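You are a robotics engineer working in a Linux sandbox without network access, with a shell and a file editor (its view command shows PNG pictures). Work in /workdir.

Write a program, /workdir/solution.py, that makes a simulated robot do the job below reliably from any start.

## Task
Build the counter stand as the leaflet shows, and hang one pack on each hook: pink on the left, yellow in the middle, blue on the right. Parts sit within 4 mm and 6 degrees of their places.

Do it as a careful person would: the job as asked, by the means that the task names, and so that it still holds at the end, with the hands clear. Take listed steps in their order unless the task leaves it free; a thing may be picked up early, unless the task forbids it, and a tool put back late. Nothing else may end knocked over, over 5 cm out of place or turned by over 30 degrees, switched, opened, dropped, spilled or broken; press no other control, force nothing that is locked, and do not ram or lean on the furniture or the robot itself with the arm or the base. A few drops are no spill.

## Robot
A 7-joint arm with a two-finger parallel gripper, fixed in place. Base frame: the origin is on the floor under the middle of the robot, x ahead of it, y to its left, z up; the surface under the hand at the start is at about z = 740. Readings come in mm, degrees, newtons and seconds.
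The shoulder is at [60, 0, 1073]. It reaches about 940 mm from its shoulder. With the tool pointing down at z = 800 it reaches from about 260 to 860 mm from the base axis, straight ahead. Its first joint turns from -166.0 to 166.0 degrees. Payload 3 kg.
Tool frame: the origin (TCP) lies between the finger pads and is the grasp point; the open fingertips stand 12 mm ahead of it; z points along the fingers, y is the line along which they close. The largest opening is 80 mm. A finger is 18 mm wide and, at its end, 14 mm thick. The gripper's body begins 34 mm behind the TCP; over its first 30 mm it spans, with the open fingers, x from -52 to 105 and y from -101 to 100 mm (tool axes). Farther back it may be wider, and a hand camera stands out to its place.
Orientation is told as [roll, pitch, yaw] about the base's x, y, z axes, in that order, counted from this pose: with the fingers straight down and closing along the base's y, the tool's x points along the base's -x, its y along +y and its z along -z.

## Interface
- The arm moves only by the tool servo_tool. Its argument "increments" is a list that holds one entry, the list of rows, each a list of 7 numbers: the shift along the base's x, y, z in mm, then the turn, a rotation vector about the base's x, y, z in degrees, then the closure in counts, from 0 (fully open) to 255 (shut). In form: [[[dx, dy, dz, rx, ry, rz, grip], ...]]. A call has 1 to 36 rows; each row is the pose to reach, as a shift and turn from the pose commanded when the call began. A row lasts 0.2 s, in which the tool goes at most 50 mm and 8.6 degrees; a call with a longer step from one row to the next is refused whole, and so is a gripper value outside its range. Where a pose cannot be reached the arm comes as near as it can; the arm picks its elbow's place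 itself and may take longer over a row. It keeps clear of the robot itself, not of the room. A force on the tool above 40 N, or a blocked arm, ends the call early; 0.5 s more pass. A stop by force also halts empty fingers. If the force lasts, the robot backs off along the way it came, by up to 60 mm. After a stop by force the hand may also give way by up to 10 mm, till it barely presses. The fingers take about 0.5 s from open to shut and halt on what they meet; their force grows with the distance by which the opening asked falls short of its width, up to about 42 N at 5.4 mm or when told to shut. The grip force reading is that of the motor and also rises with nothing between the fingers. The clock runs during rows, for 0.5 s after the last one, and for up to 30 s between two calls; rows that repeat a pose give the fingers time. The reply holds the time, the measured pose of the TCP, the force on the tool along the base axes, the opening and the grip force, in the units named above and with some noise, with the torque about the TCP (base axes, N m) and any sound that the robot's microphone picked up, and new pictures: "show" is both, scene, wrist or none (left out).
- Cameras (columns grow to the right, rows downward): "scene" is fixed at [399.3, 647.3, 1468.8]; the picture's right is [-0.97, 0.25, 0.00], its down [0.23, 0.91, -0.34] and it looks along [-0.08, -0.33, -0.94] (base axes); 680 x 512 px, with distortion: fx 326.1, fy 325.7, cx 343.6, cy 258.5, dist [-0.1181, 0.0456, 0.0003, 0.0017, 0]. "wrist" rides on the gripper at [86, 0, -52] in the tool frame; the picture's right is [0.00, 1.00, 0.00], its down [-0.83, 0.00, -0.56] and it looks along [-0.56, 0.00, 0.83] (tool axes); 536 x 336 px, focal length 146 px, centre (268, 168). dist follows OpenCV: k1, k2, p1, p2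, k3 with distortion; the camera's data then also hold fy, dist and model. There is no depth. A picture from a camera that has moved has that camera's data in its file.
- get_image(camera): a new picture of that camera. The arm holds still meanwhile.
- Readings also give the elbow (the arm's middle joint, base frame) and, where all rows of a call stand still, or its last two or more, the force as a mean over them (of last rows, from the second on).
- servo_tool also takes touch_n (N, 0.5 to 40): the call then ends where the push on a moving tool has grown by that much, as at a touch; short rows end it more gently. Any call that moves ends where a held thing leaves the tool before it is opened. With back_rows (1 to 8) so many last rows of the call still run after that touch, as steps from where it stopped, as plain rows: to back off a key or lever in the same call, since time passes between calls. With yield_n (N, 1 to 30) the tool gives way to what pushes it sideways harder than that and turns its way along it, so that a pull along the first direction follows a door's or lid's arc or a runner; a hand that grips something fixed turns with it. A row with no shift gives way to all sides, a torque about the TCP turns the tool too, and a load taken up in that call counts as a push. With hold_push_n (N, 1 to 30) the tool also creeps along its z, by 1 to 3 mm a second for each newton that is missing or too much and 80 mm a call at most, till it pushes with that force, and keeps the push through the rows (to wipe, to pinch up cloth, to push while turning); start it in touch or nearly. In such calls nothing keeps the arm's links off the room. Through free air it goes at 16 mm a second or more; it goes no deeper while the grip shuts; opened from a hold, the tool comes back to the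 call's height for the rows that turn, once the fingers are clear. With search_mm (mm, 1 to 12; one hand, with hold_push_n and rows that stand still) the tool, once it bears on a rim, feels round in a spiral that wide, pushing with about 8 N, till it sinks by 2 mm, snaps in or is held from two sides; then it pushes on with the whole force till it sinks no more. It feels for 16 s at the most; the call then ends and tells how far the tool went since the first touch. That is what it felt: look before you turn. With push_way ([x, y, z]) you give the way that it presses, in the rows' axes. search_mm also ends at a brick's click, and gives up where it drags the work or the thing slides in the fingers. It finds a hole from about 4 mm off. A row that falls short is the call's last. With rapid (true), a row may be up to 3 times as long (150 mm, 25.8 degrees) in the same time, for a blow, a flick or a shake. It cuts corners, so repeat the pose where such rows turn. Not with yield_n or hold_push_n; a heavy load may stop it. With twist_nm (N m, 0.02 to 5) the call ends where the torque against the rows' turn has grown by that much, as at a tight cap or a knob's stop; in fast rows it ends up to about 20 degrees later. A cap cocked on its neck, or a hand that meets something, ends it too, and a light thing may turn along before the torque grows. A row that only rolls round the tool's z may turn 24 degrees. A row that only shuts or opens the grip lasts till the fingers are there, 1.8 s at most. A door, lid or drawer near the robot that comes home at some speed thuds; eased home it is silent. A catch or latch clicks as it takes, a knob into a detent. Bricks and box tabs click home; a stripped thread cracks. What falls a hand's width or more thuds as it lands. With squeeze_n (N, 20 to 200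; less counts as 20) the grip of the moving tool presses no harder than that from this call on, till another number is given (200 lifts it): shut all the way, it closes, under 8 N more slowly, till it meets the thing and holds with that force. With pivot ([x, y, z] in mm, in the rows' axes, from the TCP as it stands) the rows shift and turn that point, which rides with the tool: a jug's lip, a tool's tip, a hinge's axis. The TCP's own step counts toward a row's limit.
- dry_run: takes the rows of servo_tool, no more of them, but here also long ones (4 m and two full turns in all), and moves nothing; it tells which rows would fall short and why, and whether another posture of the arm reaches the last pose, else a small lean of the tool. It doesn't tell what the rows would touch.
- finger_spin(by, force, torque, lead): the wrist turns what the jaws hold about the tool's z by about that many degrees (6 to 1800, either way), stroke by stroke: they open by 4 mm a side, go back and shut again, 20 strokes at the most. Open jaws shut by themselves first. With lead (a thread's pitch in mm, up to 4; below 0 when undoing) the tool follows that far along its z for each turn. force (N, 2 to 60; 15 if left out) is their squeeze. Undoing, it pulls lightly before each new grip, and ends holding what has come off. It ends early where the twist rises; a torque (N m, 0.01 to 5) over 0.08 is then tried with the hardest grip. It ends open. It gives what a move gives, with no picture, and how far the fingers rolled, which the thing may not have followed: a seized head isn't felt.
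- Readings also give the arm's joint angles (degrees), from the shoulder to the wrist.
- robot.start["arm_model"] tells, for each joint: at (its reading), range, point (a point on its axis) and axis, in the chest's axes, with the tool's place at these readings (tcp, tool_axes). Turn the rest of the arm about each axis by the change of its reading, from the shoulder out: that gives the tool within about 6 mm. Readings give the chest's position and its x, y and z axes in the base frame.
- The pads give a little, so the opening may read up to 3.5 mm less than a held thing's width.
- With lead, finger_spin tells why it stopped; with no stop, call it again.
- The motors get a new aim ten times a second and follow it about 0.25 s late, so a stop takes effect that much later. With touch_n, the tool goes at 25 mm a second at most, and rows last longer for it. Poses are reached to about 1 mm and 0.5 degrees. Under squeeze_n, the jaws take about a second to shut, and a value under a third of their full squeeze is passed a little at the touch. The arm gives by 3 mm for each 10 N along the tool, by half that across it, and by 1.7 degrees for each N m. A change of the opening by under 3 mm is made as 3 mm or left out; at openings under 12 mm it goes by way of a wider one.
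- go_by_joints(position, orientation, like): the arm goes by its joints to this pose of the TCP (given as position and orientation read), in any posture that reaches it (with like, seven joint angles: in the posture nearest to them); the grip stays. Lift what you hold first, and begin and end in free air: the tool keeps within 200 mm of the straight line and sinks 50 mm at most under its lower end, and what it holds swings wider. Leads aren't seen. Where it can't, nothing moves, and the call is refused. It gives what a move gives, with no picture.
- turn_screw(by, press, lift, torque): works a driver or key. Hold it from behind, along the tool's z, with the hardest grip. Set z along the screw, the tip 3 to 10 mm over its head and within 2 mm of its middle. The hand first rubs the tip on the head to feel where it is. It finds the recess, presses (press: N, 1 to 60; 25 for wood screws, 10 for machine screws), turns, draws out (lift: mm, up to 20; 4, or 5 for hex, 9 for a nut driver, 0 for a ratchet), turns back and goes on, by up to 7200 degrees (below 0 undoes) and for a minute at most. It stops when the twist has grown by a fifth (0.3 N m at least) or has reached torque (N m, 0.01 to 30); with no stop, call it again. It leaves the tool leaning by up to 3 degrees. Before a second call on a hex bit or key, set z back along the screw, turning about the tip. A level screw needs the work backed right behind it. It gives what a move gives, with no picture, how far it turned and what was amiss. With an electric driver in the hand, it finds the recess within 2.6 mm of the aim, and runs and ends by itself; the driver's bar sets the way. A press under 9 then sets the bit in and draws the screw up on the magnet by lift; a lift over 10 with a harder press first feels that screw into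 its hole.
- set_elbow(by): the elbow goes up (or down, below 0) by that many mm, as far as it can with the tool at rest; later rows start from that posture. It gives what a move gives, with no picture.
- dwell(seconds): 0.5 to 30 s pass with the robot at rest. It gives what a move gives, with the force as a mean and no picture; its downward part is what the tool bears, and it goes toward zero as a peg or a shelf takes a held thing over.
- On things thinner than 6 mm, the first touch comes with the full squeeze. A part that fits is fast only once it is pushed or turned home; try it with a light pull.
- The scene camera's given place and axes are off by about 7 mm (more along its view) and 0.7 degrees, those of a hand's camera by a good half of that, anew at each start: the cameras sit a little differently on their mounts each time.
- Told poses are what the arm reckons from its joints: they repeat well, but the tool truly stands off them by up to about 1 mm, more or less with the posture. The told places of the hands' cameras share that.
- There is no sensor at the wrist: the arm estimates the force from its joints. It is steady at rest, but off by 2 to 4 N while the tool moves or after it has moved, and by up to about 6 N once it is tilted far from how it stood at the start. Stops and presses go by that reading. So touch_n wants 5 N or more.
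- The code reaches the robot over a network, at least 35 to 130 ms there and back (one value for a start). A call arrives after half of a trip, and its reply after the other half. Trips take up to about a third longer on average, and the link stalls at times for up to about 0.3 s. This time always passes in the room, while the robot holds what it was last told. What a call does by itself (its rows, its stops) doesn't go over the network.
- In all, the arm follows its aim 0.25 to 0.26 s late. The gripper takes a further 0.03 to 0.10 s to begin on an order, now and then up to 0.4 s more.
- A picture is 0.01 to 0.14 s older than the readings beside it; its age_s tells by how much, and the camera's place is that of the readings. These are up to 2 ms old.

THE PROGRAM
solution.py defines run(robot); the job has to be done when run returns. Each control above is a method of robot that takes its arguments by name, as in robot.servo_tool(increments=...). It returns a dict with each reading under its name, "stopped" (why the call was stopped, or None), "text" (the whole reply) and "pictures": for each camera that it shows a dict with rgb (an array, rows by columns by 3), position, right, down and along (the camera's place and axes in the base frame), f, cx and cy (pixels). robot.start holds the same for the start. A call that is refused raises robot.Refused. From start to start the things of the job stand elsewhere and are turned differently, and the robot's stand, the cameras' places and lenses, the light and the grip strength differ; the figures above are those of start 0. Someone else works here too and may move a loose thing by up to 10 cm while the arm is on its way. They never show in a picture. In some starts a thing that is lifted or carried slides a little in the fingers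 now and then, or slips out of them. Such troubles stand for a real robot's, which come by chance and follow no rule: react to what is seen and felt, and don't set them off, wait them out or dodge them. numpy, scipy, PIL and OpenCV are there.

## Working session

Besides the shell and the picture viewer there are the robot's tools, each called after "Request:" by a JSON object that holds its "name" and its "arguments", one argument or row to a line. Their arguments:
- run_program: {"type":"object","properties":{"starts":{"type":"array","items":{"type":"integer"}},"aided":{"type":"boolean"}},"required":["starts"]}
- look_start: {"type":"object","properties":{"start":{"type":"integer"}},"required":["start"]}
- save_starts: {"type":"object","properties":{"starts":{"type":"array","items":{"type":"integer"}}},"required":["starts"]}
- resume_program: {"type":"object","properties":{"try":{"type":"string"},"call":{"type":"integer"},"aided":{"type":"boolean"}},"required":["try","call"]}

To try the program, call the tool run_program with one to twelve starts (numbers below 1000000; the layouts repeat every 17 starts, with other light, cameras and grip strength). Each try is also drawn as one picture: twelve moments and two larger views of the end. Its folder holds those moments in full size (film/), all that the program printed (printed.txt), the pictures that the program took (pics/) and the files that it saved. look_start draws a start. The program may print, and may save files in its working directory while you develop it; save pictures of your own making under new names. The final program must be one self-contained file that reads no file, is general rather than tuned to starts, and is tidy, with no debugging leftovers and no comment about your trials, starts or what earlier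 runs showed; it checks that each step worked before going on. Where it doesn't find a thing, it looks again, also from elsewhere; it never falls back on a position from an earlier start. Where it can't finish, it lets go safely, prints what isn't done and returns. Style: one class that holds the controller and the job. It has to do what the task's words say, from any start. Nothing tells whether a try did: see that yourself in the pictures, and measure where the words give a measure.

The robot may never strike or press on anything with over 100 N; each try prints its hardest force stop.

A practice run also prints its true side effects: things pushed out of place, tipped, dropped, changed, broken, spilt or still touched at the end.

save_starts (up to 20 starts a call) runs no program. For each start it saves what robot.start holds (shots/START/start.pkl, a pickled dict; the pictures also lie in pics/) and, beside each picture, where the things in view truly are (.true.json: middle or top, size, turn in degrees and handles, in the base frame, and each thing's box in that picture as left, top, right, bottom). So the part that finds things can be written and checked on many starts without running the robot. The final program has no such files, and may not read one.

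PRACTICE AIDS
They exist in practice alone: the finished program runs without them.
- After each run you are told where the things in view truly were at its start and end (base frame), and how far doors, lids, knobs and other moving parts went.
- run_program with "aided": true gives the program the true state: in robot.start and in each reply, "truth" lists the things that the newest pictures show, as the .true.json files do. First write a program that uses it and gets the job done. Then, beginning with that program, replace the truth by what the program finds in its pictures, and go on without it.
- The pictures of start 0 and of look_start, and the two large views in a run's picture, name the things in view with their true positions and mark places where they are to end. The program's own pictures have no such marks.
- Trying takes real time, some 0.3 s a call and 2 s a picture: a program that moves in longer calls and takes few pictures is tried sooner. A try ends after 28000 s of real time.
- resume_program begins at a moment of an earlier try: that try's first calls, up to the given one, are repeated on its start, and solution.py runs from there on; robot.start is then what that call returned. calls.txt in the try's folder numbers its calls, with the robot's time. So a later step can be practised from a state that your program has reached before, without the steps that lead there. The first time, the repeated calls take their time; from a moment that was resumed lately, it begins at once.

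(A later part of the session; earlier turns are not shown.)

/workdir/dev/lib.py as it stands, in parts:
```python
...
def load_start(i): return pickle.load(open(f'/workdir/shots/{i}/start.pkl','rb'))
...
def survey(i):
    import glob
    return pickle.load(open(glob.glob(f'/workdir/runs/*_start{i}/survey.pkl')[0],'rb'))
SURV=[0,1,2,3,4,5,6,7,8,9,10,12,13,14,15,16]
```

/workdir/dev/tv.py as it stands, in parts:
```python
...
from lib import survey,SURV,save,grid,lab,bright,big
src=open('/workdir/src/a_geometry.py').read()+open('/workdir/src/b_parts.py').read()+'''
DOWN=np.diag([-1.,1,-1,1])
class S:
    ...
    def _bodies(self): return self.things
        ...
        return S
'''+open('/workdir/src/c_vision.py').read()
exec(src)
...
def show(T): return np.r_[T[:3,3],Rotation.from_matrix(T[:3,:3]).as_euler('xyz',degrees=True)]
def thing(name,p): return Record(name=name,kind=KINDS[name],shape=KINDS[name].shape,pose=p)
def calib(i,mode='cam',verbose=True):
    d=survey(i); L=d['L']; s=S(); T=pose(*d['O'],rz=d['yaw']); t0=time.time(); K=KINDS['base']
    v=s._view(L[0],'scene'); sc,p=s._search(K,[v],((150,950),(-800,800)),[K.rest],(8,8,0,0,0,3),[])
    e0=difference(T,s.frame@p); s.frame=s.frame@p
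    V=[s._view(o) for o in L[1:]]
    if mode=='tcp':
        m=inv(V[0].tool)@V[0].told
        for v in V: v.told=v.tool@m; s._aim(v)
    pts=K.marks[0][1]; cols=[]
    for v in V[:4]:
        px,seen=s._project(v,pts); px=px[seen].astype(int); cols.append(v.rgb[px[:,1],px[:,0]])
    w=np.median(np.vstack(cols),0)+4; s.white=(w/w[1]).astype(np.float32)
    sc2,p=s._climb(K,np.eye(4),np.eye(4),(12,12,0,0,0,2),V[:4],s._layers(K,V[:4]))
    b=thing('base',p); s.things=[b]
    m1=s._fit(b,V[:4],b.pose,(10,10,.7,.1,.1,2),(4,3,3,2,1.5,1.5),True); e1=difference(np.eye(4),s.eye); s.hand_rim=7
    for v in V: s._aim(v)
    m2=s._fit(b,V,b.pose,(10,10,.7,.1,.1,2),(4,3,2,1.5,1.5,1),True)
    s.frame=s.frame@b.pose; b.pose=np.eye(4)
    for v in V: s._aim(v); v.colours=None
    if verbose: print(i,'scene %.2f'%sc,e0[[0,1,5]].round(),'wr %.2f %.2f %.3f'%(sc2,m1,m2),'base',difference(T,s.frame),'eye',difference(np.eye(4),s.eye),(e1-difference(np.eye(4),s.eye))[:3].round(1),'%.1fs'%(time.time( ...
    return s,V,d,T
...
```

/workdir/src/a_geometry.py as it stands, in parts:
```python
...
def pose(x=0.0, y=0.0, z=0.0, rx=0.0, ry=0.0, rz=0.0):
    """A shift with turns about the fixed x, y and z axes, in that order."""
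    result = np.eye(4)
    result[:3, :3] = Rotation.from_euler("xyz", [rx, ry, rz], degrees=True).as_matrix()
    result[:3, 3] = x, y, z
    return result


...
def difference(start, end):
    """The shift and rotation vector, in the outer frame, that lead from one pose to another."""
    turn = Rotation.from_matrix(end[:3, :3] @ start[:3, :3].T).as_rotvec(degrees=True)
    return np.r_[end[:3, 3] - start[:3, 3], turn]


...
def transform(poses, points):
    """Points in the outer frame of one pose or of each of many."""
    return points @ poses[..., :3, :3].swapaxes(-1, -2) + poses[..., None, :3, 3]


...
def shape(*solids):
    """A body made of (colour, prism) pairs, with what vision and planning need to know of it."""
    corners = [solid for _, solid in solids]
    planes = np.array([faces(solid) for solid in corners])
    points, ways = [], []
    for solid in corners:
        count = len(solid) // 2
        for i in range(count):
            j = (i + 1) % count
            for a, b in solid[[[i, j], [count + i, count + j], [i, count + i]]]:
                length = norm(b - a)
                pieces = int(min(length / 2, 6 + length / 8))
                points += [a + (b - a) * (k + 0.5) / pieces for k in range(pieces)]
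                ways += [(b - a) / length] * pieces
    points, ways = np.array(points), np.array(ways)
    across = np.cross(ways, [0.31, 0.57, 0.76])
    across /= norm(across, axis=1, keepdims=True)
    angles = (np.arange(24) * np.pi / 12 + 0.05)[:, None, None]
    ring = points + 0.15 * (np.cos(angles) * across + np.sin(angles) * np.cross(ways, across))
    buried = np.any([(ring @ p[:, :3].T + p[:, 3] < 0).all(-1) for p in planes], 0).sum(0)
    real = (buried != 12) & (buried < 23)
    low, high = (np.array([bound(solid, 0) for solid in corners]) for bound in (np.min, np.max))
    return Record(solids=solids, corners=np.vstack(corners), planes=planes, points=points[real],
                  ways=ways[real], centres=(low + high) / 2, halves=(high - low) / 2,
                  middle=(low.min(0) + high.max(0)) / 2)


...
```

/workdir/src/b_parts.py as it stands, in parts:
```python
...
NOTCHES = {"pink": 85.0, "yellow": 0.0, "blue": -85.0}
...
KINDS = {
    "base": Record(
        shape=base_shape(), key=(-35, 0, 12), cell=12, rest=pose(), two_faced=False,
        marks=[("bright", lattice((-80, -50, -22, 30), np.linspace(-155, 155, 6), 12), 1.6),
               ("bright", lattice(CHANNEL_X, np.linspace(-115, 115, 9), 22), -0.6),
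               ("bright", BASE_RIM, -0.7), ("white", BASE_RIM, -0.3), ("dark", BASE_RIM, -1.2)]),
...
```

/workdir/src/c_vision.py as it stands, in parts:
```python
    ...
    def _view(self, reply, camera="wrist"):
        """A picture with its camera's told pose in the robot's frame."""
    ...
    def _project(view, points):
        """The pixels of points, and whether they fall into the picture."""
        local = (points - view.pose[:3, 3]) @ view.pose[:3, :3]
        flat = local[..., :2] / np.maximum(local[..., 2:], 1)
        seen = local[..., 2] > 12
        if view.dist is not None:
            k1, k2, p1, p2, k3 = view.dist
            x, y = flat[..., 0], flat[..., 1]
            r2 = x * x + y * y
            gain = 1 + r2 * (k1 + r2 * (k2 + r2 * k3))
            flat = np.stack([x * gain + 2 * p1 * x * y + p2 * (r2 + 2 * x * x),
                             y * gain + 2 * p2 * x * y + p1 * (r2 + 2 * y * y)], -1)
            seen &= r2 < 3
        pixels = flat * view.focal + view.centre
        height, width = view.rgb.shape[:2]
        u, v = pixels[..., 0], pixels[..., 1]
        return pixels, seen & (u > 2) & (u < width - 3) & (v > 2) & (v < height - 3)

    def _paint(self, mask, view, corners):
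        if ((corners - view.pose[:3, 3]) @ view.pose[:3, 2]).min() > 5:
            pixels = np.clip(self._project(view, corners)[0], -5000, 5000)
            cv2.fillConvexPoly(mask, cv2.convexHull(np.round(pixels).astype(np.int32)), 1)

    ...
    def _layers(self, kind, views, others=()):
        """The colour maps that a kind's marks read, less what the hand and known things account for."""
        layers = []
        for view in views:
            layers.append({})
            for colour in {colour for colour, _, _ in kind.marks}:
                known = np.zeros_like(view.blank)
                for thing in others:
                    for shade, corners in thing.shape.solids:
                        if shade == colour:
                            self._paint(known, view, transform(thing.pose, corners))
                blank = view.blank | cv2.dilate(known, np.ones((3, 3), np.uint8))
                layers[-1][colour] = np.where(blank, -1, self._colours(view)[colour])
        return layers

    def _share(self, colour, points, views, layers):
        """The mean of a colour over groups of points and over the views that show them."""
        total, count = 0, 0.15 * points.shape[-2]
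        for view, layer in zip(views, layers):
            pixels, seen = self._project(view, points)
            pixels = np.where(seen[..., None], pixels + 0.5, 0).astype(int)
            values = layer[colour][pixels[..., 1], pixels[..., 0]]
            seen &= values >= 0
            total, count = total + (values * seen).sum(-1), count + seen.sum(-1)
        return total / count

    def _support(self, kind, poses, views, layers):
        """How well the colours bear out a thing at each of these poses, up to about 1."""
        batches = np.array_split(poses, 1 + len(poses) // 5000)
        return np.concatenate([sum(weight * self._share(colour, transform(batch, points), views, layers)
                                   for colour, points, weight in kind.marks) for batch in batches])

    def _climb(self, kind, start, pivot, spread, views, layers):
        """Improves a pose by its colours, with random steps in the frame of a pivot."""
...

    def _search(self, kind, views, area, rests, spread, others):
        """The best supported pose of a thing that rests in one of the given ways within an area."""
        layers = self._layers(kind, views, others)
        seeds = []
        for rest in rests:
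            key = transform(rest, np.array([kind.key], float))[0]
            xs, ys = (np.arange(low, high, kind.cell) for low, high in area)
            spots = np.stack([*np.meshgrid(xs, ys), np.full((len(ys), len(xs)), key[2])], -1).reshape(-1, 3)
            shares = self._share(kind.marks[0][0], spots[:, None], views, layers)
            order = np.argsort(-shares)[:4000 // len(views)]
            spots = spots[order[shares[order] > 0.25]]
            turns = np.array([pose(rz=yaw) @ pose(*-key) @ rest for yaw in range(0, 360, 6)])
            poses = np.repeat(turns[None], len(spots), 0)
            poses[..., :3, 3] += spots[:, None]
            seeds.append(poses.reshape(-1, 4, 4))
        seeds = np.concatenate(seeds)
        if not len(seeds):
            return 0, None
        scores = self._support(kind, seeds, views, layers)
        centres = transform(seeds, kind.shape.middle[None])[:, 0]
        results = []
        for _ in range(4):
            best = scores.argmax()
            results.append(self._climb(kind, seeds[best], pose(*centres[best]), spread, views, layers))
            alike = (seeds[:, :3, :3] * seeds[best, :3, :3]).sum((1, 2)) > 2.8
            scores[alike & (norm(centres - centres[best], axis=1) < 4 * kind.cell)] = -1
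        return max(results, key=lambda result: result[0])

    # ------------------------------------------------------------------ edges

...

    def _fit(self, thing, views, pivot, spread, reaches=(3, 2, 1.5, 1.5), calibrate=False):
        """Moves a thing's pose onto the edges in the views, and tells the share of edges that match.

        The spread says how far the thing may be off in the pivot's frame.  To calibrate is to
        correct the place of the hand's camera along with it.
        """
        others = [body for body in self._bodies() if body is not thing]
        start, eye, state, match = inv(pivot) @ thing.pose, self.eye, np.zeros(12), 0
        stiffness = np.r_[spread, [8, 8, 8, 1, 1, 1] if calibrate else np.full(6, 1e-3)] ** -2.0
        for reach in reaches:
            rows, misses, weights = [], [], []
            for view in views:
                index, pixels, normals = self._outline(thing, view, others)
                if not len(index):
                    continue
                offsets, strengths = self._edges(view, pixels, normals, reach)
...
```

```bash
cd /workdir/dev; cat > t3.py <<'EOF'
from tv import *
import pickle
from lib import load_start
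NAMES={'stand upright':'upright','notched bar':'bar','display hook':'hook','hair clip pack':'pink','hair band pack':'yellow','hair pin pack':'blue'}
AREA=((-330,330),(-640,700))
if __name__=='__main__':
  for i in [int(a) for a in sys.argv[1:]] or SURV:
    s,V,d,T=calib(i,'tcp',False); t0=time.time(); out=[]
    for name,n in (('leaflet',1),('header',1),('strip',1),('bar',2),('upright',2),('pink',2),('yellow',2),('blue',2),('hook',6)):
        K=KINDS[name]
        for k in range(n+1):
            sp={'leaflet':(8,8,0,0,0,3),'bar':(4,8,5,1.5,0,3),'strip':(4,8,4,0.5,3,3),'header':(4,8,4,.5,2,3)}.get(name,(3,3,1,0,0,4))
            sc,p=s._search(K,V,AREA,[K.rest],sp,s.things)
            if k==n: out.append('(%.2f)'%sc); break
            th=thing(name,p); s.things.append(th); th.sc=sc; th.p0=p; out.append('%s %.2f'%(name[:2],sc))
    t1=time.time()
    for th in s.things[1:]:
        c=transform(th.pose,th.shape.middle[None])[0]
        th.m=s._fit(th,V,pose(*c),(4,4,3,1,1,3))
    print(i,' '.join(out),'%.1f %.1f'%(t1-t0,time.time()-t1))
    if len(sys.argv)>1:
        for th in s.things[1:]: print('   ',th.name,'%.2f %.2f'%(th.sc,th.m),show(th.p0).round(1),show(th.pose).round(1))
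EOF
OMP_NUM_THREADS=1 python t3.py 4 14
```

```text
4 le 0.95 (0.74) he 0.56 (0.08) st 0.84 (0.18) ba 0.88 ba 0.85 (0.90) up 0.81 up 0.71 (0.71) pi 0.73 pi 0.73 (0.37) ye 0.62 ye 0.40 (0.05) bl 0.48 bl 0.48 (0.00) ho 0.76 ho 0.71 ho 0.77 ho 0.66 ho 0.68 ho 0.64 (0.70) 9.6 0.9
    leaflet 0.95 0.84 [144.3 300.9   0.    0.   28.   -5.2] [149.  306.7   2.2  -0.5  30.2  -6.1]
    header 0.56 0.89 [-77.8 385.3   6.    0.   -0.4  90.5] [-75.  385.9   5.3  -0.2  -0.7  90.3]
    strip 0.84 0.89 [-94.1 336.2   8.9  -0.7   0.1  82.8] [-93.7 333.7   9.2  -0.1   1.6  83. ]
    bar 0.88 0.85 [-71.7 234.7   6.5  -0.   -0.9  90.3] [-75.6 234.8   8.7   0.2  -0.8  90.3]
    bar 0.85 0.67 [-72.8 287.6  12.8  -0.    0.4 -90.5] [-76.4 285.2  12.   -0.2  -0.8 -90. ]
    upright 0.81 0.77 [  66.4 -253.3    7.     0.     0.   -13.1] [  66.  -250.5    7.2    0.1   -0.1   -2.1]
    upright 0.71 0.23 [  55.5 -591.2    7.7    0.     0.  -149. ] [  53.9 -592.3    6.4    0.2   -0.1 -148.8]
    pink 0.73 0.83 [-131.8 -399.9    7.5    0.     0.     3.2] [-132.4 -399.3    5.8    0.1    0.7    2.2]
    pink 0.73 0.78 [-188.5 -320.7    9.5    0.     0.    -3.9] [-188.1 -320.5   10.8   -0.    -0.5   -2.6]
    yellow 0.62 0.82 [-131.4 -240.4    7.2    0.     0.    -0.4] [-131.4 -240.3    8.5    0.2    0.4   -0.7]
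    yellow 0.40 0.74 [-188.5 -401.3    8.8    0.     0.  -177.4] [-191.1 -399.5    8.8    0.1   -0.9 -177.5]
    blue 0.48 0.73 [-188.7 -238.1    8.6    0.     0.   179.8] [-188.3 -240.5    8.6   -0.3    0.4 -179.9]
    blue 0.48 0.84 [-131.3 -319.9    7.7    0.     0.     1.3] [-131.5 -319.8    9.     0.2    0.1    0.1]
    hook 0.76 0.82 [  -6.6 -226.3   39.7    0.    -2.    -2.2] [ -10.  -224.9   39.4    0.2   -1.9   -0.2]
    hook 0.71 0.87 [  -7.5 -306.9   40.6    0.    -2.    -5.3] [  -9.9 -305.2   39.5    0.2   -1.9   -1. ]
    hook 0.77 0.87 [  -8.6 -265.7   40.9    0.    -2.    -4. ] [ -10.1 -264.9   39.5    0.2   -1.9   -0.6]
    hook 0.66 0.86 [  -6.5 -347.3   40.3   -0.    -2.    -2.3] [  -9.7 -345.    39.4   -0.2   -2.    -0.2]
    hook 0.68 0.66 [ -16.6 -381.9   38.9    0.    -2.   116.5] [ -15.6 -381.4   36.6    0.1   -2.   116.7]
    hook 0.64 0.59 [ 102.8 -634.8   39.6    0.    -2.     4.6] [ 100.3 -634.    37.9    0.    -2.1    4. ]
14 le 0.81 (0.82) he 0.54 (0.05) st 0.57 (0.73) ba 0.86 ba 0.85 (0.35) up 0.91 up 0.84 (0.70) pi 0.70 pi 0.69 (0.24) ye 0.53 ye 0.33 (0.32) bl 0.57 bl 0.48 (0.06) ho 0.74 ho 0.73 ho 0.67 ho 0.68 ho 0.62 ho 0.67 (0.59) 9.9 0.9
    leaflet 0.81 0.76 [146.2 371.8   0.   -0.   28.   -6.4] [153.4 372.   -0.3  -0.9  30.   -7.6]
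    header 0.54 0.80 [-76.4 385.4  12.7  -1.2   0.4 -89.2] [-75.1 386.4   4.9  -0.1   1.9 -90. ]
    strip 0.57 0.47 [-63.5 352.6  10.    1.4  -0.  -89. ] [-63.1 358.4   8.8   1.    0.  -90.4]
    bar 0.86 0.74 [-60.2 306.4  10.7   0.    1.4 -89.2] [-62.7 304.9   7.5   0.2   2.1 -88.3]
    bar 0.85 0.80 [-197.8   29.4    5.8   -0.7    0.3   23. ] [-197.5   29.9   -0.1   -0.1    0.1   23.2]
    upright 0.91 0.72 [  65.9 -249.9    6.     0.     0.    -2.3] [  65.1 -250.6    7.    -0.1   -0.     1.7]
    upright 0.84 0.75 [  65.6 -333.6    7.4    0.     0.   -12.3] [  65.2 -330.7    7.1   -0.    -0.    -1.6]
    pink 0.70 0.70 [-187.7 -320.2    8.4    0.     0.    -1.8] [-189.5 -321.     9.    -0.    -0.2   -2.7]
    pink 0.69 0.75 [-130.4 -400.8    7.9    0.     0.     2.2] [-130.4 -401.9    6.4    0.2    0.5    1. ]
    yellow 0.53 0.74 [-131.3 -240.     8.2    0.     0.    -2. ] [-131.4 -240.6    8.    -0.3    0.1   -0.3]
    yellow 0.33 0.79 [-189.8 -400.4    7.4    0.     0.     1. ] [-189.  -401.6    6.6    0.3   -0.5    0.8]
    blue 0.57 0.61 [-189.3 -238.3    7.     0.     0.     1.4] [-188.8 -241.6    5.7    0.2   -1.     0.6]
    blue 0.48 0.66 [-129.3 -320.4    4.7    0.     0.  -177.1] [-129.3 -320.9    3.5   -0.2    0.5 -176.4]
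    hook 0.74 0.77 [  -9.1 -225.8   39.7   -0.    -2.    -1. ] [ -10.5 -225.7   39.     0.2   -2.3   -0.2]
    hook 0.73 0.79 [  -6.4 -267.2   39.8    0.    -2.    -3.2] [ -10.7 -265.5   39.     0.4   -2.1   -0.1]
    hook 0.67 0.80 [  -5.3 -305.5   39.3   -0.    -2.    -0.4] [ -10.9 -304.9   39.3    0.4   -2.1    0.4]
    hook 0.68 0.80 [  -7.4 -345.8   39.9    0.    -2.    -4.7] [ -10.7 -346.1   38.9   -0.    -2.    -1.1]
    hook 0.62 0.14 [-329.2   13.3   39.3    0.    -2.    63.8] [-327.8   13.9   39.8   -0.    -2.    62.9]
    hook 0.67 0.25 [-333.4   45.1   39.8   -0.    -2.    74.6] [-333.3   44.8   40.1    0.    -2.    74.8]
```

```bash
cd /workdir/src; python - <<'EOF'
s=open('c_vision.py').read()
s=s.replace('''    def _paint(self, mask, view, corners):''','''    def _paint(self, mask, view, corners, value=1):''').replace('''.astype(np.int32)), 1)''','''.astype(np.int32)), value)''')
s=s.replace('''            for colour in {colour for colour, _, _ in kind.marks}:
''','''            for colour in {mark[0] for mark in kind.marks} | set(kind.shape.colours):
''')
a=s.index('    def _share(');b=s.index('    def _support(')
s=s[:a]+'''    def _share(self, colour, points, views, layers):
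        """The mean of a colour over groups of points and the views that show them, near ones first."""
        total, count = 0, 0.08 * points.shape[-2]
        for view, layer in zip(views, layers):
            pixels, seen = self._project(view, points)
            pixels = np.where(seen[..., None], pixels + 0.5, 0).astype(int)
            values = layer[colour][pixels[..., 1], pixels[..., 0]]
            nearness = (2.5 * view.focal[0] / norm(points[..., :1, :] - view.pose[:3, 3], axis=-1)) ** 2 * seen
            total = total + (nearness * np.maximum(values, 0)).sum(-1)
            count = count + (nearness * np.where(values < 0, 0.4, 1)).sum(-1)
        return total / count

'''+s[b:]
a=s.index('    def _search(');b=s.index('    # ------------------------------------------------------------------ edges')
s=s[:a]+'''    def _contrast(self, thing, views, layers):
        """How much more of its colours lie inside a thing's outline than around it, up to 1."""
        colours = thing.shape.colours
        sums = np.zeros((len(colours), 2, 2))
        for view, layer in zip(views, layers):
            labels = np.zeros_like(view.blank)
            for shade, corners in thing.shape.solids:
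                self._paint(labels, view, transform(thing.pose, corners), (*colours, "clear").index(shade) + 1)
            for k, colour in enumerate(colours):
                inside = (labels == k + 1).astype(np.uint8)
                wide, close = (cv2.dilate(inside, np.ones((size, size), np.uint8)) for size in (9, 3))
                for side, region in enumerate((inside > 0, (wide > close) & (labels <= len(colours)))):
                    values = layer[colour][region]
                    sums[k, side] += values[values > 0].sum(), (values >= 0).sum() + 0.3 * (values < 0).sum()
        means = sums[..., 0] / (sums[..., 1] + 10)
        return float(np.mean(means[:, 0] - means[:, 1]))

    def _search(self, name, views, area, rests, spread, others, count=1):
        """The best supported things of a kind that rest in one of the given ways within an area."""
        kind = KINDS[name]
        layers = self._layers(kind, views, others)
        seeds = []
        for rest in rests:
            key = transform(rest, np.array([kind.key], float))[0]
            xs, ys = (np.arange(low, high, kind.cell) for low, high in area)
            spots = np.stack([*np.meshgrid(xs, ys), np.full((len(ys), len(xs)), key[2])], -1).reshape(-1, 3)
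            shares = self._share(kind.marks[0][0], spots[:, None], views, layers)
            order = np.argsort(-shares)[:4000 // len(views)]
            spots = spots[order[shares[order] > 0.2]]
            turns = np.array([pose(rz=yaw) @ pose(*-key) @ rest for yaw in range(0, 360, 6)])
            poses = np.repeat(turns[None], len(spots), 0)
            poses[..., :3, 3] += spots[:, None]
            seeds.append(poses.reshape(-1, 4, 4))
        seeds = np.concatenate(seeds)
        if not len(seeds):
            return []
        scores = self._support(kind, seeds, views, layers)
        centres = transform(seeds, kind.shape.middle[None])[:, 0]
        guesses = []
        while len(guesses) < 3 * count + len(rests) + 1 and scores.max() > 0.15:
            best = scores.argmax()
            pivot = pose(*centres[best])
            thing = Record(name=name, kind=kind, shape=kind.shape, views=list(views))
            support, thing.pose = self._climb(kind, seeds[best], pivot, spread, views, layers)
            match = self._fit(thing, views, pivot, np.array(spread) + 0.3, others=others)
            thing.score = (support + match + 2 * self._contrast(thing, views, layers)) / 4
            guesses.append(thing)
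            likeness = (seeds[:, :3, :3] * seeds[best, :3, :3]).sum(1)
            if kind.two_faced:
                likeness[:, :2] = np.abs(likeness[:, :2])
            scores[(likeness.sum(1) > 2.7) & (norm(centres - centres[best], axis=1) < 5 * kind.cell)] = -1
        found = []
        for thing in sorted(guesses, key=lambda guess: -guess.score):
            if all(self._overlap(thing, other) < 0.25 for other in found):
                found.append(thing)
        return found[:count]

    @staticmethod
    def _overlap(thing, other):
        """The share of a thing's edges that lie in or close by another thing."""
        points = transform(inv(other.pose) @ thing.pose, thing.shape.points)
        outside = np.abs(points[:, None] - other.shape.centres) - other.shape.halves
        return np.mean(outside.max(2).min(1) < 6)

'''+s[b:]
s=s.replace('''reaches=(3, 2, 1.5, 1.5), calibrate=False):''','''reaches=(3, 2, 1.5, 1.5), others=None, calibrate=False):''')
s=s.replace('''        others = [body for body in self._bodies() if body is not thing]
''','''        others = [body for body in (self.things if others is None else others) if body is not thing]
''')
s=s.replace("            flat = np.stack([x * gain","            flat = np.stack([x * gain")
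open('c_vision.py','w').write(s)
s=open('a_geometry.py').read()
s=s.replace('''                  middle=(low.min(0) + high.max(0)) / 2)''','''                  middle=(low.min(0) + high.max(0)) / 2,
                  colours=sorted({colour for colour, _ in solids} - {"clear"}))''')
open('a_geometry.py','w').write(s)
s=open('../dev/tv.py').read()
s=s.replace('''    v=s._view(L[0],'scene'); sc,p=s._search(K,[v],((150,950),(-800,800)),[K.rest],(8,8,0,0,0,3),[])
''','''    v=s._view(L[0],'scene'); b=s._search('base',[v,s._view(L[0])],((150,950),(-800,800)),[K.rest],(8,8,0,0,0,3),[])[0]; sc,p=b.score,b.pose
''').replace("1.5),True)","1.5),calibrate=True)").replace("1),True)","1),calibrate=True)")
open('../dev/tv.py','w').write(s)
EOF
cd ../dev; cat > t2.py <<'EOF'
from tv import *
from lib import load_start
for i in list(range(34))+[36,37,40]:
    l=i%17; d=survey(l if l!=11 else 6); s=S(); v=[s._view(load_start(i),'scene'),s._view(load_start(i))]; t0=time.time()
    T=inv(s.frame)@pose(*d['O'],rz=d['yaw']); K=KINDS['base']
    f=s._search('base',v,((150,950),(-800,800)),[K.rest],(8,8,0,0,0,3),[],2)
    print(i,*['%.2f %d'%(b.score,norm(difference(T,b.pose)[:2])) for b in f],end=' | ')
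EOF
cat > t3.py <<'EOF'
from tv import *
AREA=((-300,330),(-560,640))
if __name__=='__main__':
  for i in [int(a) for a in sys.argv[1:]] or SURV:
    s,V,d,T=calib(i,'tcp',False); t0=time.time(); out=[]
    for name,n in (('leaflet',1),('header',1),('strip',1),('bar',2),('upright',2),('pink',2),('yellow',2),('blue',2),('hook',6)):
        K=KINDS[name]
        sp={'leaflet':(8,8,0,0,0,3),'bar':(4,8,5,1.5,0,3),'strip':(4,8,4,0.5,3,3),'header':(4,8,4,.5,2,3)}.get(name,(3,3,1,0,0,4))
        f=s._search(name,V,AREA,[K.rest],sp,s.things,n+1); s.things+=f[:n]
        bad=''
        for th in f[:n]:
            p=show(th.pose)
            if name=='hook' and (abs(p[0]+10.5)>2 or abs((p[1]+225+20)%40-20)>2 or abs(p[5])>4): bad+='!'
            if name=='upright' and (abs(p[0]-65)>2 or abs((p[1]+250+40)%80-40)>2 or abs(p[5])>4): bad+='!'
            if name in NOTCHES and (min(abs(p[0]+189),abs(p[0]+131))>3 or abs((p[1]+240+40)%80-40)>3 or abs((p[5]+90)%180-90)>4): bad+='!'
        out.append(name[:2]+' %d-%d(%d)'%(100*f[0].score,100*f[:n][-1].score,100*f[n].score if len(f)>n else 0)+bad)
    print(i,' '.join(out),'%.1f'%(time.time()-t0))
    if len(sys.argv)>1:
        for th in s.things[1:]: print('   ',th.name,'%.2f'%(th.score),show(th.pose).round(1))
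EOF
export OMP_NUM_THREADS=1; python t2.py > o2 & python t3.py; wait; cat o2
```

```text
0 le 61-61(37) he 53-53(0) st 87-87(0) ba 78-67(0) up 64-18(0)! pi 60-56(19) ye 55-38(29) bl 43-38(0) ho 74-53(31) 9.3
1 le 68-68(30) he 49-49(0) st 80-80(0) ba 78-72(0) up 64-21(0)! pi 61-58(0) ye 51-38(27) bl 40-38(0) ho 74-48(30) 9.3
2 le 62-62(0) he 66-66(0) st 87-87(0) ba 76-48(0) up 66-42(19)! pi 64-60(0) ye 55-36(23) bl 53-41(0) ho 73-55(31) 10.0
3 le 57-57(32) he 63-63(0) st 69-69(0) ba 75-74(0) up 61-58(0) pi 59-59(0) ye 44-35(30) bl 37-35(0) ho 73-52(31) 9.3
4 le 63-63(35) he 55-55(0) st 83-83(0) ba 75-70(0) up 60-51(0) pi 59-55(21) ye 49-38(31) bl 43-39(0) ho 71-56(0) 9.3
5 le 62-62(30) he 51-51(0) st 77-77(0) ba 74-71(0) up 61-55(0) pi 55-46(20)! ye 49-37(28) bl 39-36(12)! ho 69-35(0)!! 9.3
6 le 65-65(0) he 64-64(0) st 87-87(0) ba 86-49(0) up 26-22(20)!! pi 58-56(0) ye 58-42(37) bl 37-37(0) ho 79-33(31)!!! 8.8
7 le 66-66(37) he 57-57(29) st 85-85(0) ba 78-75(0) up 64-59(0) pi 60-58(26) ye 55-37(32) bl 43-38(0)! ho 75-50(0)! 9.0
8 le 63-63(33) he 71-71(0) st 84-84(0) ba 86-47(0) up 64-18(0)! pi 62-56(0) ye 49-41(26) bl 38-37(0) ho 73-49(31) 8.7
9 le 60-60(31) he 74-74(0) st 85-85(0) ba 73-73(0) up 65-60(0) pi 58-54(0) ye 51-36(27) bl 39-34(0) ho 70-47(0) 8.9
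10 le 63-63(32) he 65-65(0) st 90-90(0) ba 75-52(0) up 62-25(0)! pi 65-58(0) ye 56-35(30) bl 45-37(0) ho 75-53(38) 9.3
12 le 64-64(31) he 65-65(20) st 70-70(0) ba 79-77(0) up 63-62(0) pi 55-47(0) ye 49-33(25) bl 45-30(0) ho 71-46(0)! 9.4
13 le 63-63(36) he 73-73(0) st 87-87(0) ba 86-86(0) up 65-62(0) pi 60-57(18) ye 57-45(33) bl 48-38(15) ho 78-57(0) 9.3
14 le 55-55(27) he 59-59(22) st 43-43(36) ba 81-78(0) up 66-64(0) pi 59-57(16) ye 47-32(18) bl 43-35(0) ho 71-47(32)! 9.1
15 le 55-55(36) he 60-60(0) st 88-88(0) ba 85-62(0) up 62-60(0) pi 62-56(22) ye 48-42(28) bl 39-39(0) ho 72-52(0) 9.0
16 le 66-66(0) he 53-53(0) st 85-85(0) ba 88-77(0) up 64-61(0) pi 59-58(0) ye 57-42(30) bl 48-41(0) ho 74-53(0) 9.2
0 0.76 3 0.37 74 | 1 0.78 1 0.38 70 | 2 0.77 6 0.32 71 | 3 0.63 5 0.30 82 | 4 0.81 6 0.36 75 | 5 0.69 2 0.33 73 | 6 0.66 9 0.26 143 | 7 0.76 4 0.40 395 | 8 0.71 4 0.44 75 | 9 0.72 10 0.34 74 | 10 0.79 7 0.38 368 | 11 0.87 2 0.37 72 | 12 0.76 4 0.36 414 | 13 0.70 8 0.39 72 | 14 0.65 6 0.39 77 | 15 0.80 4 0.33 302 | 16 0.73 2 0.35 391 | 17 0.63 6 0.36 320 | 18 0.73 10 0.38 75 | 19 0.63 5 0.30 80 | 20 0.73 1 0.26 588 | 21 0.76 8 0.31 76 | 22 0.77 6 0.41 92 | 23 0.64 7 0.33 70 | 24 0.59 11 0.30 73 | 25 0.75 10 0.30 144 | 26 0.78 11 0.29 132 | 27 0.75 5 0.36 384 | 28 0.78 3 0.38 81 | 29 0.74 8 0.42 81 | 30 0.81 3 0.40 80 | 31 0.83 11 0.39 376 | 32 0.73 5 0.33 413 | 33 0.75 2 0.33 64 | 36 0.70 11 0.24 465 | 37 0.65 18 0.31 77 | 40 0.73 10 0.20 552 | 
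```

```bash
cd /workdir; ls; ls src dev; cat src/a_geometry.py src/b_parts.py
```

```text
dev
pics
runs
shots
solution.py
src
start0
v
dev:
all.pkl
arm.py
b1.pkl
b2.pkl
b3.pkl
cs.py
ex1.py
ex2.py
ex3.py
ex_base.py
fitlib.py
lib.py
m_base.py
m_parts.py
o2
t1.py
t2.py
t3.py
tv.py
ub.pkl

src:
a_geometry.py
b_parts.py
c_vision.py
"""Builds the counter stand and hangs the packs on its hooks.

Lengths are in mm, angles in degrees, poses are 4 x 4 matrices.  All work is done in the stand's
frame: its origin lies on the table midway between the sockets, x points to the back, y to the
left and z up.  A part's own frame has these axes when the part is in its place.
"""
import itertools
from types import SimpleNamespace as Record

import cv2
import numpy as np
from numpy.linalg import inv, norm
from scipy.spatial.transform import Rotation


def pose(x=0.0, y=0.0, z=0.0, rx=0.0, ry=0.0, rz=0.0):
    """A shift with turns about the fixed x, y and z axes, in that order."""
    result = np.eye(4)
    result[:3, :3] = Rotation.from_euler("xyz", [rx, ry, rz], degrees=True).as_matrix()
    result[:3, 3] = x, y, z
    return result


def from_twist(twists):
    """The poses of one or many rows of a shift and a rotation vector."""
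    twists = np.array(twists, float)
    result = np.zeros(twists.shape[:-1] + (4, 4))
    result[..., :3, :3] = Rotation.from_rotvec(twists[..., 3:], degrees=True).as_matrix()
    result[..., :3, 3] = twists[..., :3]
    result[..., 3, 3] = 1
    return result


def difference(start, end):
    """The shift and rotation vector, in the outer frame, that lead from one pose to another."""
    turn = Rotation.from_matrix(end[:3, :3] @ start[:3, :3].T).as_rotvec(degrees=True)
    return np.r_[end[:3, 3] - start[:3, 3], turn]


def moved(start, step):
    """A pose after a shift and a turn about its own origin, both given in the outer frame."""
    result = from_twist(step)
    result[..., :3, :3] = result[..., :3, :3] @ start[:3, :3]
    result[..., :3, 3] += start[:3, 3]
    return result


def transform(poses, points):
    """Points in the outer frame of one pose or of each of many."""
    return points @ poses[..., :3, :3].swapaxes(-1, -2) + poses[..., None, :3, 3]


def lattice(xs, ys, zs):
    return np.array(list(itertools.product(*map(np.atleast_1d, (xs, ys, zs)))), float)


def ramp(value, low, high):
    return np.clip((value - low) / (high - low), 0, 1)


def prism(profile, axis, low, high):
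    """The corners of a convex profile drawn out along one axis."""
    count = len(profile)
    corners = np.empty((2 * count, 3))
    corners[:, [a for a in range(3) if a != axis]] = np.tile(profile, (2, 1))
    corners[:, axis] = np.repeat([low, high], count)
    return corners


def box(x0, x1, y0, y1, z0, z1):
    return prism([(x0, y0), (x1, y0), (x1, y1), (x0, y1)], 2, z0, z1)


def wall(outer, inner, low, top, lead, axis, start, end):
    """One side of a slot, with a lead-in at its upper inner edge."""
    profile = [(outer, low), (outer, top), (inner + np.sign(outer - inner) * lead, top),
               (inner, top - 1.6 * lead), (inner, low)]
    return prism(profile, axis, start, end)


def faces(corners):
    """Eight outward planes that bound a prism."""
    count = len(corners) // 2
    triples = [(0, 1, 2), (count, count + 1, count + 2)]
    triples += [(i % count, (i + 1) % count, count + i % count) for i in range(6)]
    a, b, c = corners[np.array(triples).T]
    normals = np.cross(b - a, c - a)
    normals *= (np.sign((normals * (a - corners.mean(0))).sum(1)) / norm(normals, axis=1))[:, None]
    return np.c_[normals, -(normals * a).sum(1)]


def shape(*solids):
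    """A body made of (colour, prism) pairs, with what vision and planning need to know of it."""
    corners = [solid for _, solid in solids]
    planes = np.array([faces(solid) for solid in corners])
    points, ways = [], []
    for solid in corners:
        count = len(solid) // 2
        for i in range(count):
            j = (i + 1) % count
            for a, b in solid[[[i, j], [count + i, count + j], [i, count + i]]]:
                length = norm(b - a)
                pieces = int(min(length / 2, 6 + length / 8))
                points += [a + (b - a) * (k + 0.5) / pieces for k in range(pieces)]
                ways += [(b - a) / length] * pieces
    points, ways = np.array(points), np.array(ways)
    across = np.cross(ways, [0.31, 0.57, 0.76])
    across /= norm(across, axis=1, keepdims=True)
    angles = (np.arange(24) * np.pi / 12 + 0.05)[:, None, None]
    ring = points + 0.15 * (np.cos(angles) * across + np.sin(angles) * np.cross(ways, across))
    buried = np.any([(ring @ p[:, :3].T + p[:, 3] < 0).all(-1) for p in planes], 0).sum(0)
    real = (buried != 12) & (buried < 23)
    low, high = (np.array([bound(solid, 0) for solid in corners]) for bound in (np.min, np.max))
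    return Record(solids=solids, corners=np.vstack(corners), planes=planes, points=points[real],
                  ways=ways[real], centres=(low + high) / 2, halves=(high - low) / 2,
                  middle=(low.min(0) + high.max(0)) / 2,
                  colours=sorted({colour for colour, _ in solids} - {"clear"}))


def box_gaps(offsets, axes, halves, other_axes, other_halves):
    """How far apart pairs of boxes are at the least, by their separating axes."""
    own, other = axes.swapaxes(1, 2), other_axes.swapaxes(1, 2)
    crossed = np.cross(own[:, :, None], other[:, None]).reshape(-1, 9, 3)
    lengths = norm(crossed, axis=2, keepdims=True)
    ways = np.concatenate([own, other, np.where(lengths > 0.01, crossed / (lengths + 1e-9), own[:, :1])], 1)
    gaps = (np.abs(ways @ offsets[..., None]) - np.abs(ways @ axes) @ halves[..., None]
            - np.abs(ways @ other_axes) @ other_halves[..., None])
    return gaps[..., 0].max(1)


SIDES = (1, -1)

# The stand's measures.
POST_Y = 140.0
SOCKET_FLOOR = 14.3
CRADLE_FLOORS = (91.5, 213.5)
CRADLE_X = -12.3
SLOT_FLOOR = 264.3
POST_LENGTH = 284.5
CHANNEL_X = -99.0
CHANNEL_FLOOR = 16.0
NOTCHES = {"pink": 85.0, "yellow": 0.0, "blue": -85.0}
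NOTCH_FLOOR = 15.6
HOOK_DROOP = -2.0
ARM_TOP = -14.2
PACK_X = -34.0
HOLE = (72.0, 84.3)
HEADER_TAB = 8.0


def base_shape():
    solids = [("white", box(-109.8, 39.3, -164.5, 164.5, 2.3, 12.6))]
    for s in SIDES:
        solids.append(("dark", wall(CHANNEL_X + 5.8 * s, CHANNEL_X + 2 * s, 12.6, 24.2, 1, 1, -124.7, 124.7)))
        solids.append(("dark", box(CHANNEL_X - 2, CHANNEL_X + 2, 121.8 * s, 124.7 * s, 12.6, 24.2)))
        for y in (POST_Y, -POST_Y):
            solids.append(("white", wall(12.2 * s, 8.2 * s, 12.6, 47.2, 1.5, 1, y - 14.2, y + 14.2)))
            solids.append(("white", wall(y + 14.2 * s, y + 10.2 * s, 12.6, 47.2, 1.5, 0, -8.2, 8.2)))
    return shape(*solids)


def upright_shape():
    solids = [("white", box(-8, 8, -10, 10, 0, SLOT_FLOOR))]
    solids += [("white", wall(8 * s, 2 * s, SLOT_FLOOR, POST_LENGTH, 2.9, 1, -10, 10)) for s in SIDES]
    for z in CRADLE_FLOORS:
        solids.append(("dark", box(-20.5, -8, -10, 10, z - 7, z)))
        solids.append(("dark", wall(-20.5, -16.5, z, z + 16.5, 1.6, 1, -10, 10)))
    return shape(*solids)


def bar_shape():
    profile = [(-4, 0), (4, 0), (4, 13.4), (2.6, NOTCH_FLOOR), (-2.6, NOTCH_FLOOR), (-4, 13.4)]
    solids = [prism(profile, 1, -150.7, 150.7)]
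    for s in SIDES:
        solids.append(box(-7.9, 7.9, 150.7 * s, 157 * s, 0, 20.6))
        solids.append(wall(150.7 * s, 94.5 * s, 1, 20.6, 1.9, 0, -4, 4))
        land = [(9.5, 1), (75.5, 1), (75.5, 17.6), (73.6, 20.6), (11.4, 20.6), (9.5, 17.6)]
        solids.append(prism(np.array(land) * (s, 1), 0, -4, 4))
    return shape(*[("orange", solid) for solid in solids])


def hook_shape():
    tip = [(-54.1, ARM_TOP), (-54.1, ARM_TOP - 2.9), (-60.8, -12.4), (-60.8, -11.4)]
    solids = [box(-7.7, 7.4, -8.7, 8.7, 0, 18.8), box(-7.7, -4.1, -8.7, 8.7, -17.5, 0),
              box(4.1, 7.4, -8.7, 8.7, -10.7, 0), box(-54.1, -7.7, -4.1, 4.1, ARM_TOP - 2.9, ARM_TOP),
              prism(tip, 1, -4.1, 4.1)]
    return shape(*[("dark", solid) for solid in solids])


def pack_shape(colour):
    spans = [(-32, 32, 0, HOLE[0]), (-32, -10, *HOLE), (10, 32, *HOLE), (-32, 32, HOLE[1], 91)]
    return shape(*[(colour, box(-1.1, 1.1, *span)) for span in spans], ("clear", box(-7, 7, -25, 25, 13, 55)))


def header_shape():
    tab = [(-128, HEADER_TAB), (-128, 4), (-124, 0), (124, 0), (128, 4), (128, HEADER_TAB)]
    return shape(("purple", box(-1.5, 1.5, -154, 154, HEADER_TAB, 68)), ("purple", prism(tab, 0, -1.5, 1.5)))


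def card_marks(colour, half_length, rows, top):
    along = np.linspace(4 - half_length, half_length - 4, 11)
    around = np.vstack([lattice(0, (half_length + 7, -half_length - 7), np.linspace(*rows, 3)),
                        lattice(0, along[::3], (-7, top + 7))])
    return [(colour, lattice(0, along, rows), 1), (colour, around, -0.7)]


def pack_kind(colour):
    face = np.vstack([lattice(0, (-28, -16, 16, 28), (61, 74, 87)), lattice(0, (-29, 29), (20, 40))])
    around = np.vstack([lattice(0, (-39, 39), (40, 64, 86)), lattice(0, (-24, 0, 24), 98)])
    return Record(shape=pack_shape(colour), key=(0, 0, 63), cell=4, rest=pose(z=8), two_faced=True,
                  marks=[(colour, face, 1), (colour, around, -0.7)])


BASE_RIM = np.vstack([lattice((-124, 53), np.linspace(-150, 150, 5), 6), lattice((-95, -55, -15), (-178, 178), 6)])

# For each kind of thing: its shape; a key point that shows its first colour and the grid on which
# that point is sought; how it stands in its holder; whether it is the same after half a turn; and
# marks, groups of points that do (weight above 0) or do not (below 0) show a colour.
KINDS = {
    "base": Record(
        shape=base_shape(), key=(-35, 0, 12), cell=12, rest=pose(), two_faced=False,
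        marks=[("bright", lattice((-80, -50, -22, 30), np.linspace(-155, 155, 6), 12), 1.6),
               ("bright", lattice(CHANNEL_X, np.linspace(-115, 115, 9), 22), -0.6),
               ("bright", BASE_RIM, -0.7), ("white", BASE_RIM, -0.3), ("dark", BASE_RIM, -1.2)]),
    "leaflet": Record(
        shape=shape(("white", box(-1, 1, -215, 215, 0, 298))), key=(0, 0, 8), cell=8, rest=pose(ry=28),
        two_faced=False,
        marks=[("white", np.vstack([lattice(0, np.linspace(-205, 205, 9), 7), lattice(0, (-207, 207), (35, 70))]), 1),
               ("white", np.vstack([lattice(0, np.linspace(-205, 205, 9), -9), lattice(0, (-226, 226), (10, 40))]), -1)]),
    "upright": Record(
        shape=upright_shape(), key=(-16, 0, 96), cell=4, rest=pose(z=8), two_faced=False,
        marks=[("dark", lattice(-17, (-5, 5), (90, 102, 212, 224)), 0.6),
               ("white", lattice(0, (-5, 5), (55, 70, 140, 160, 180, 255, 275)), 0.4),
               ("dark", lattice(-17, (-19, 19), (96, 218)), -0.3),
               ("dark", lattice(-12, 0, (68, 126, 190, 248)), -0.3)]),
    "bar": Record(
        shape=bar_shape(), key=(0, 0, 8), cell=4, rest=pose(z=4), two_faced=True,
        marks=[("orange", lattice(0, np.linspace(-152, 152, 17), 9), 1),
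               ("orange", lattice((-3, 3), (-165, 165), (6, 14)), -0.3),
               ("orange", np.vstack([lattice((-16, 16), (-120, -40, 40, 120), 9),
                                     lattice(0, (-120, 120), (-10, 30))]), -0.3)]),
    "strip": Record(
        shape=shape(("yellow", box(-1.5, 1.5, -120, 120, 0, 35))), key=(0, 0, 29), cell=4, rest=pose(z=8),
        two_faced=True, marks=card_marks("yellow", 120, (5, 30), 35)),
    "header": Record(
        shape=header_shape(), key=(0, 0, 58), cell=5, rest=pose(z=8), two_faced=True,
        marks=card_marks("purple", 154, (14, 62), 68)),
    "hook": Record(
        shape=hook_shape(), key=(0, 0, 9), cell=3, rest=pose(z=40, ry=HOOK_DROOP), two_faced=False,
        marks=[("dark", np.vstack([lattice((-4, 4), (-5, 5), (4, 15)), lattice(-6, (-5, 5), -10)]), 0.5),
               ("dark", lattice(np.linspace(-18, -55, 6), 0, -15.5), 0.5),
               ("dark", np.vstack([lattice((-30, -50), (-11, 11), -15.5), [(-70, 0, -14), (-35, 0, 2), (-35, 0, -30)],
                                   [(0, 18, 12), (0, -18, 12), (17, 0, 12), (0, 0, 29)]]), -0.6)]),
    **{colour: pack_kind(colour) for colour in NOTCHES},
}
```

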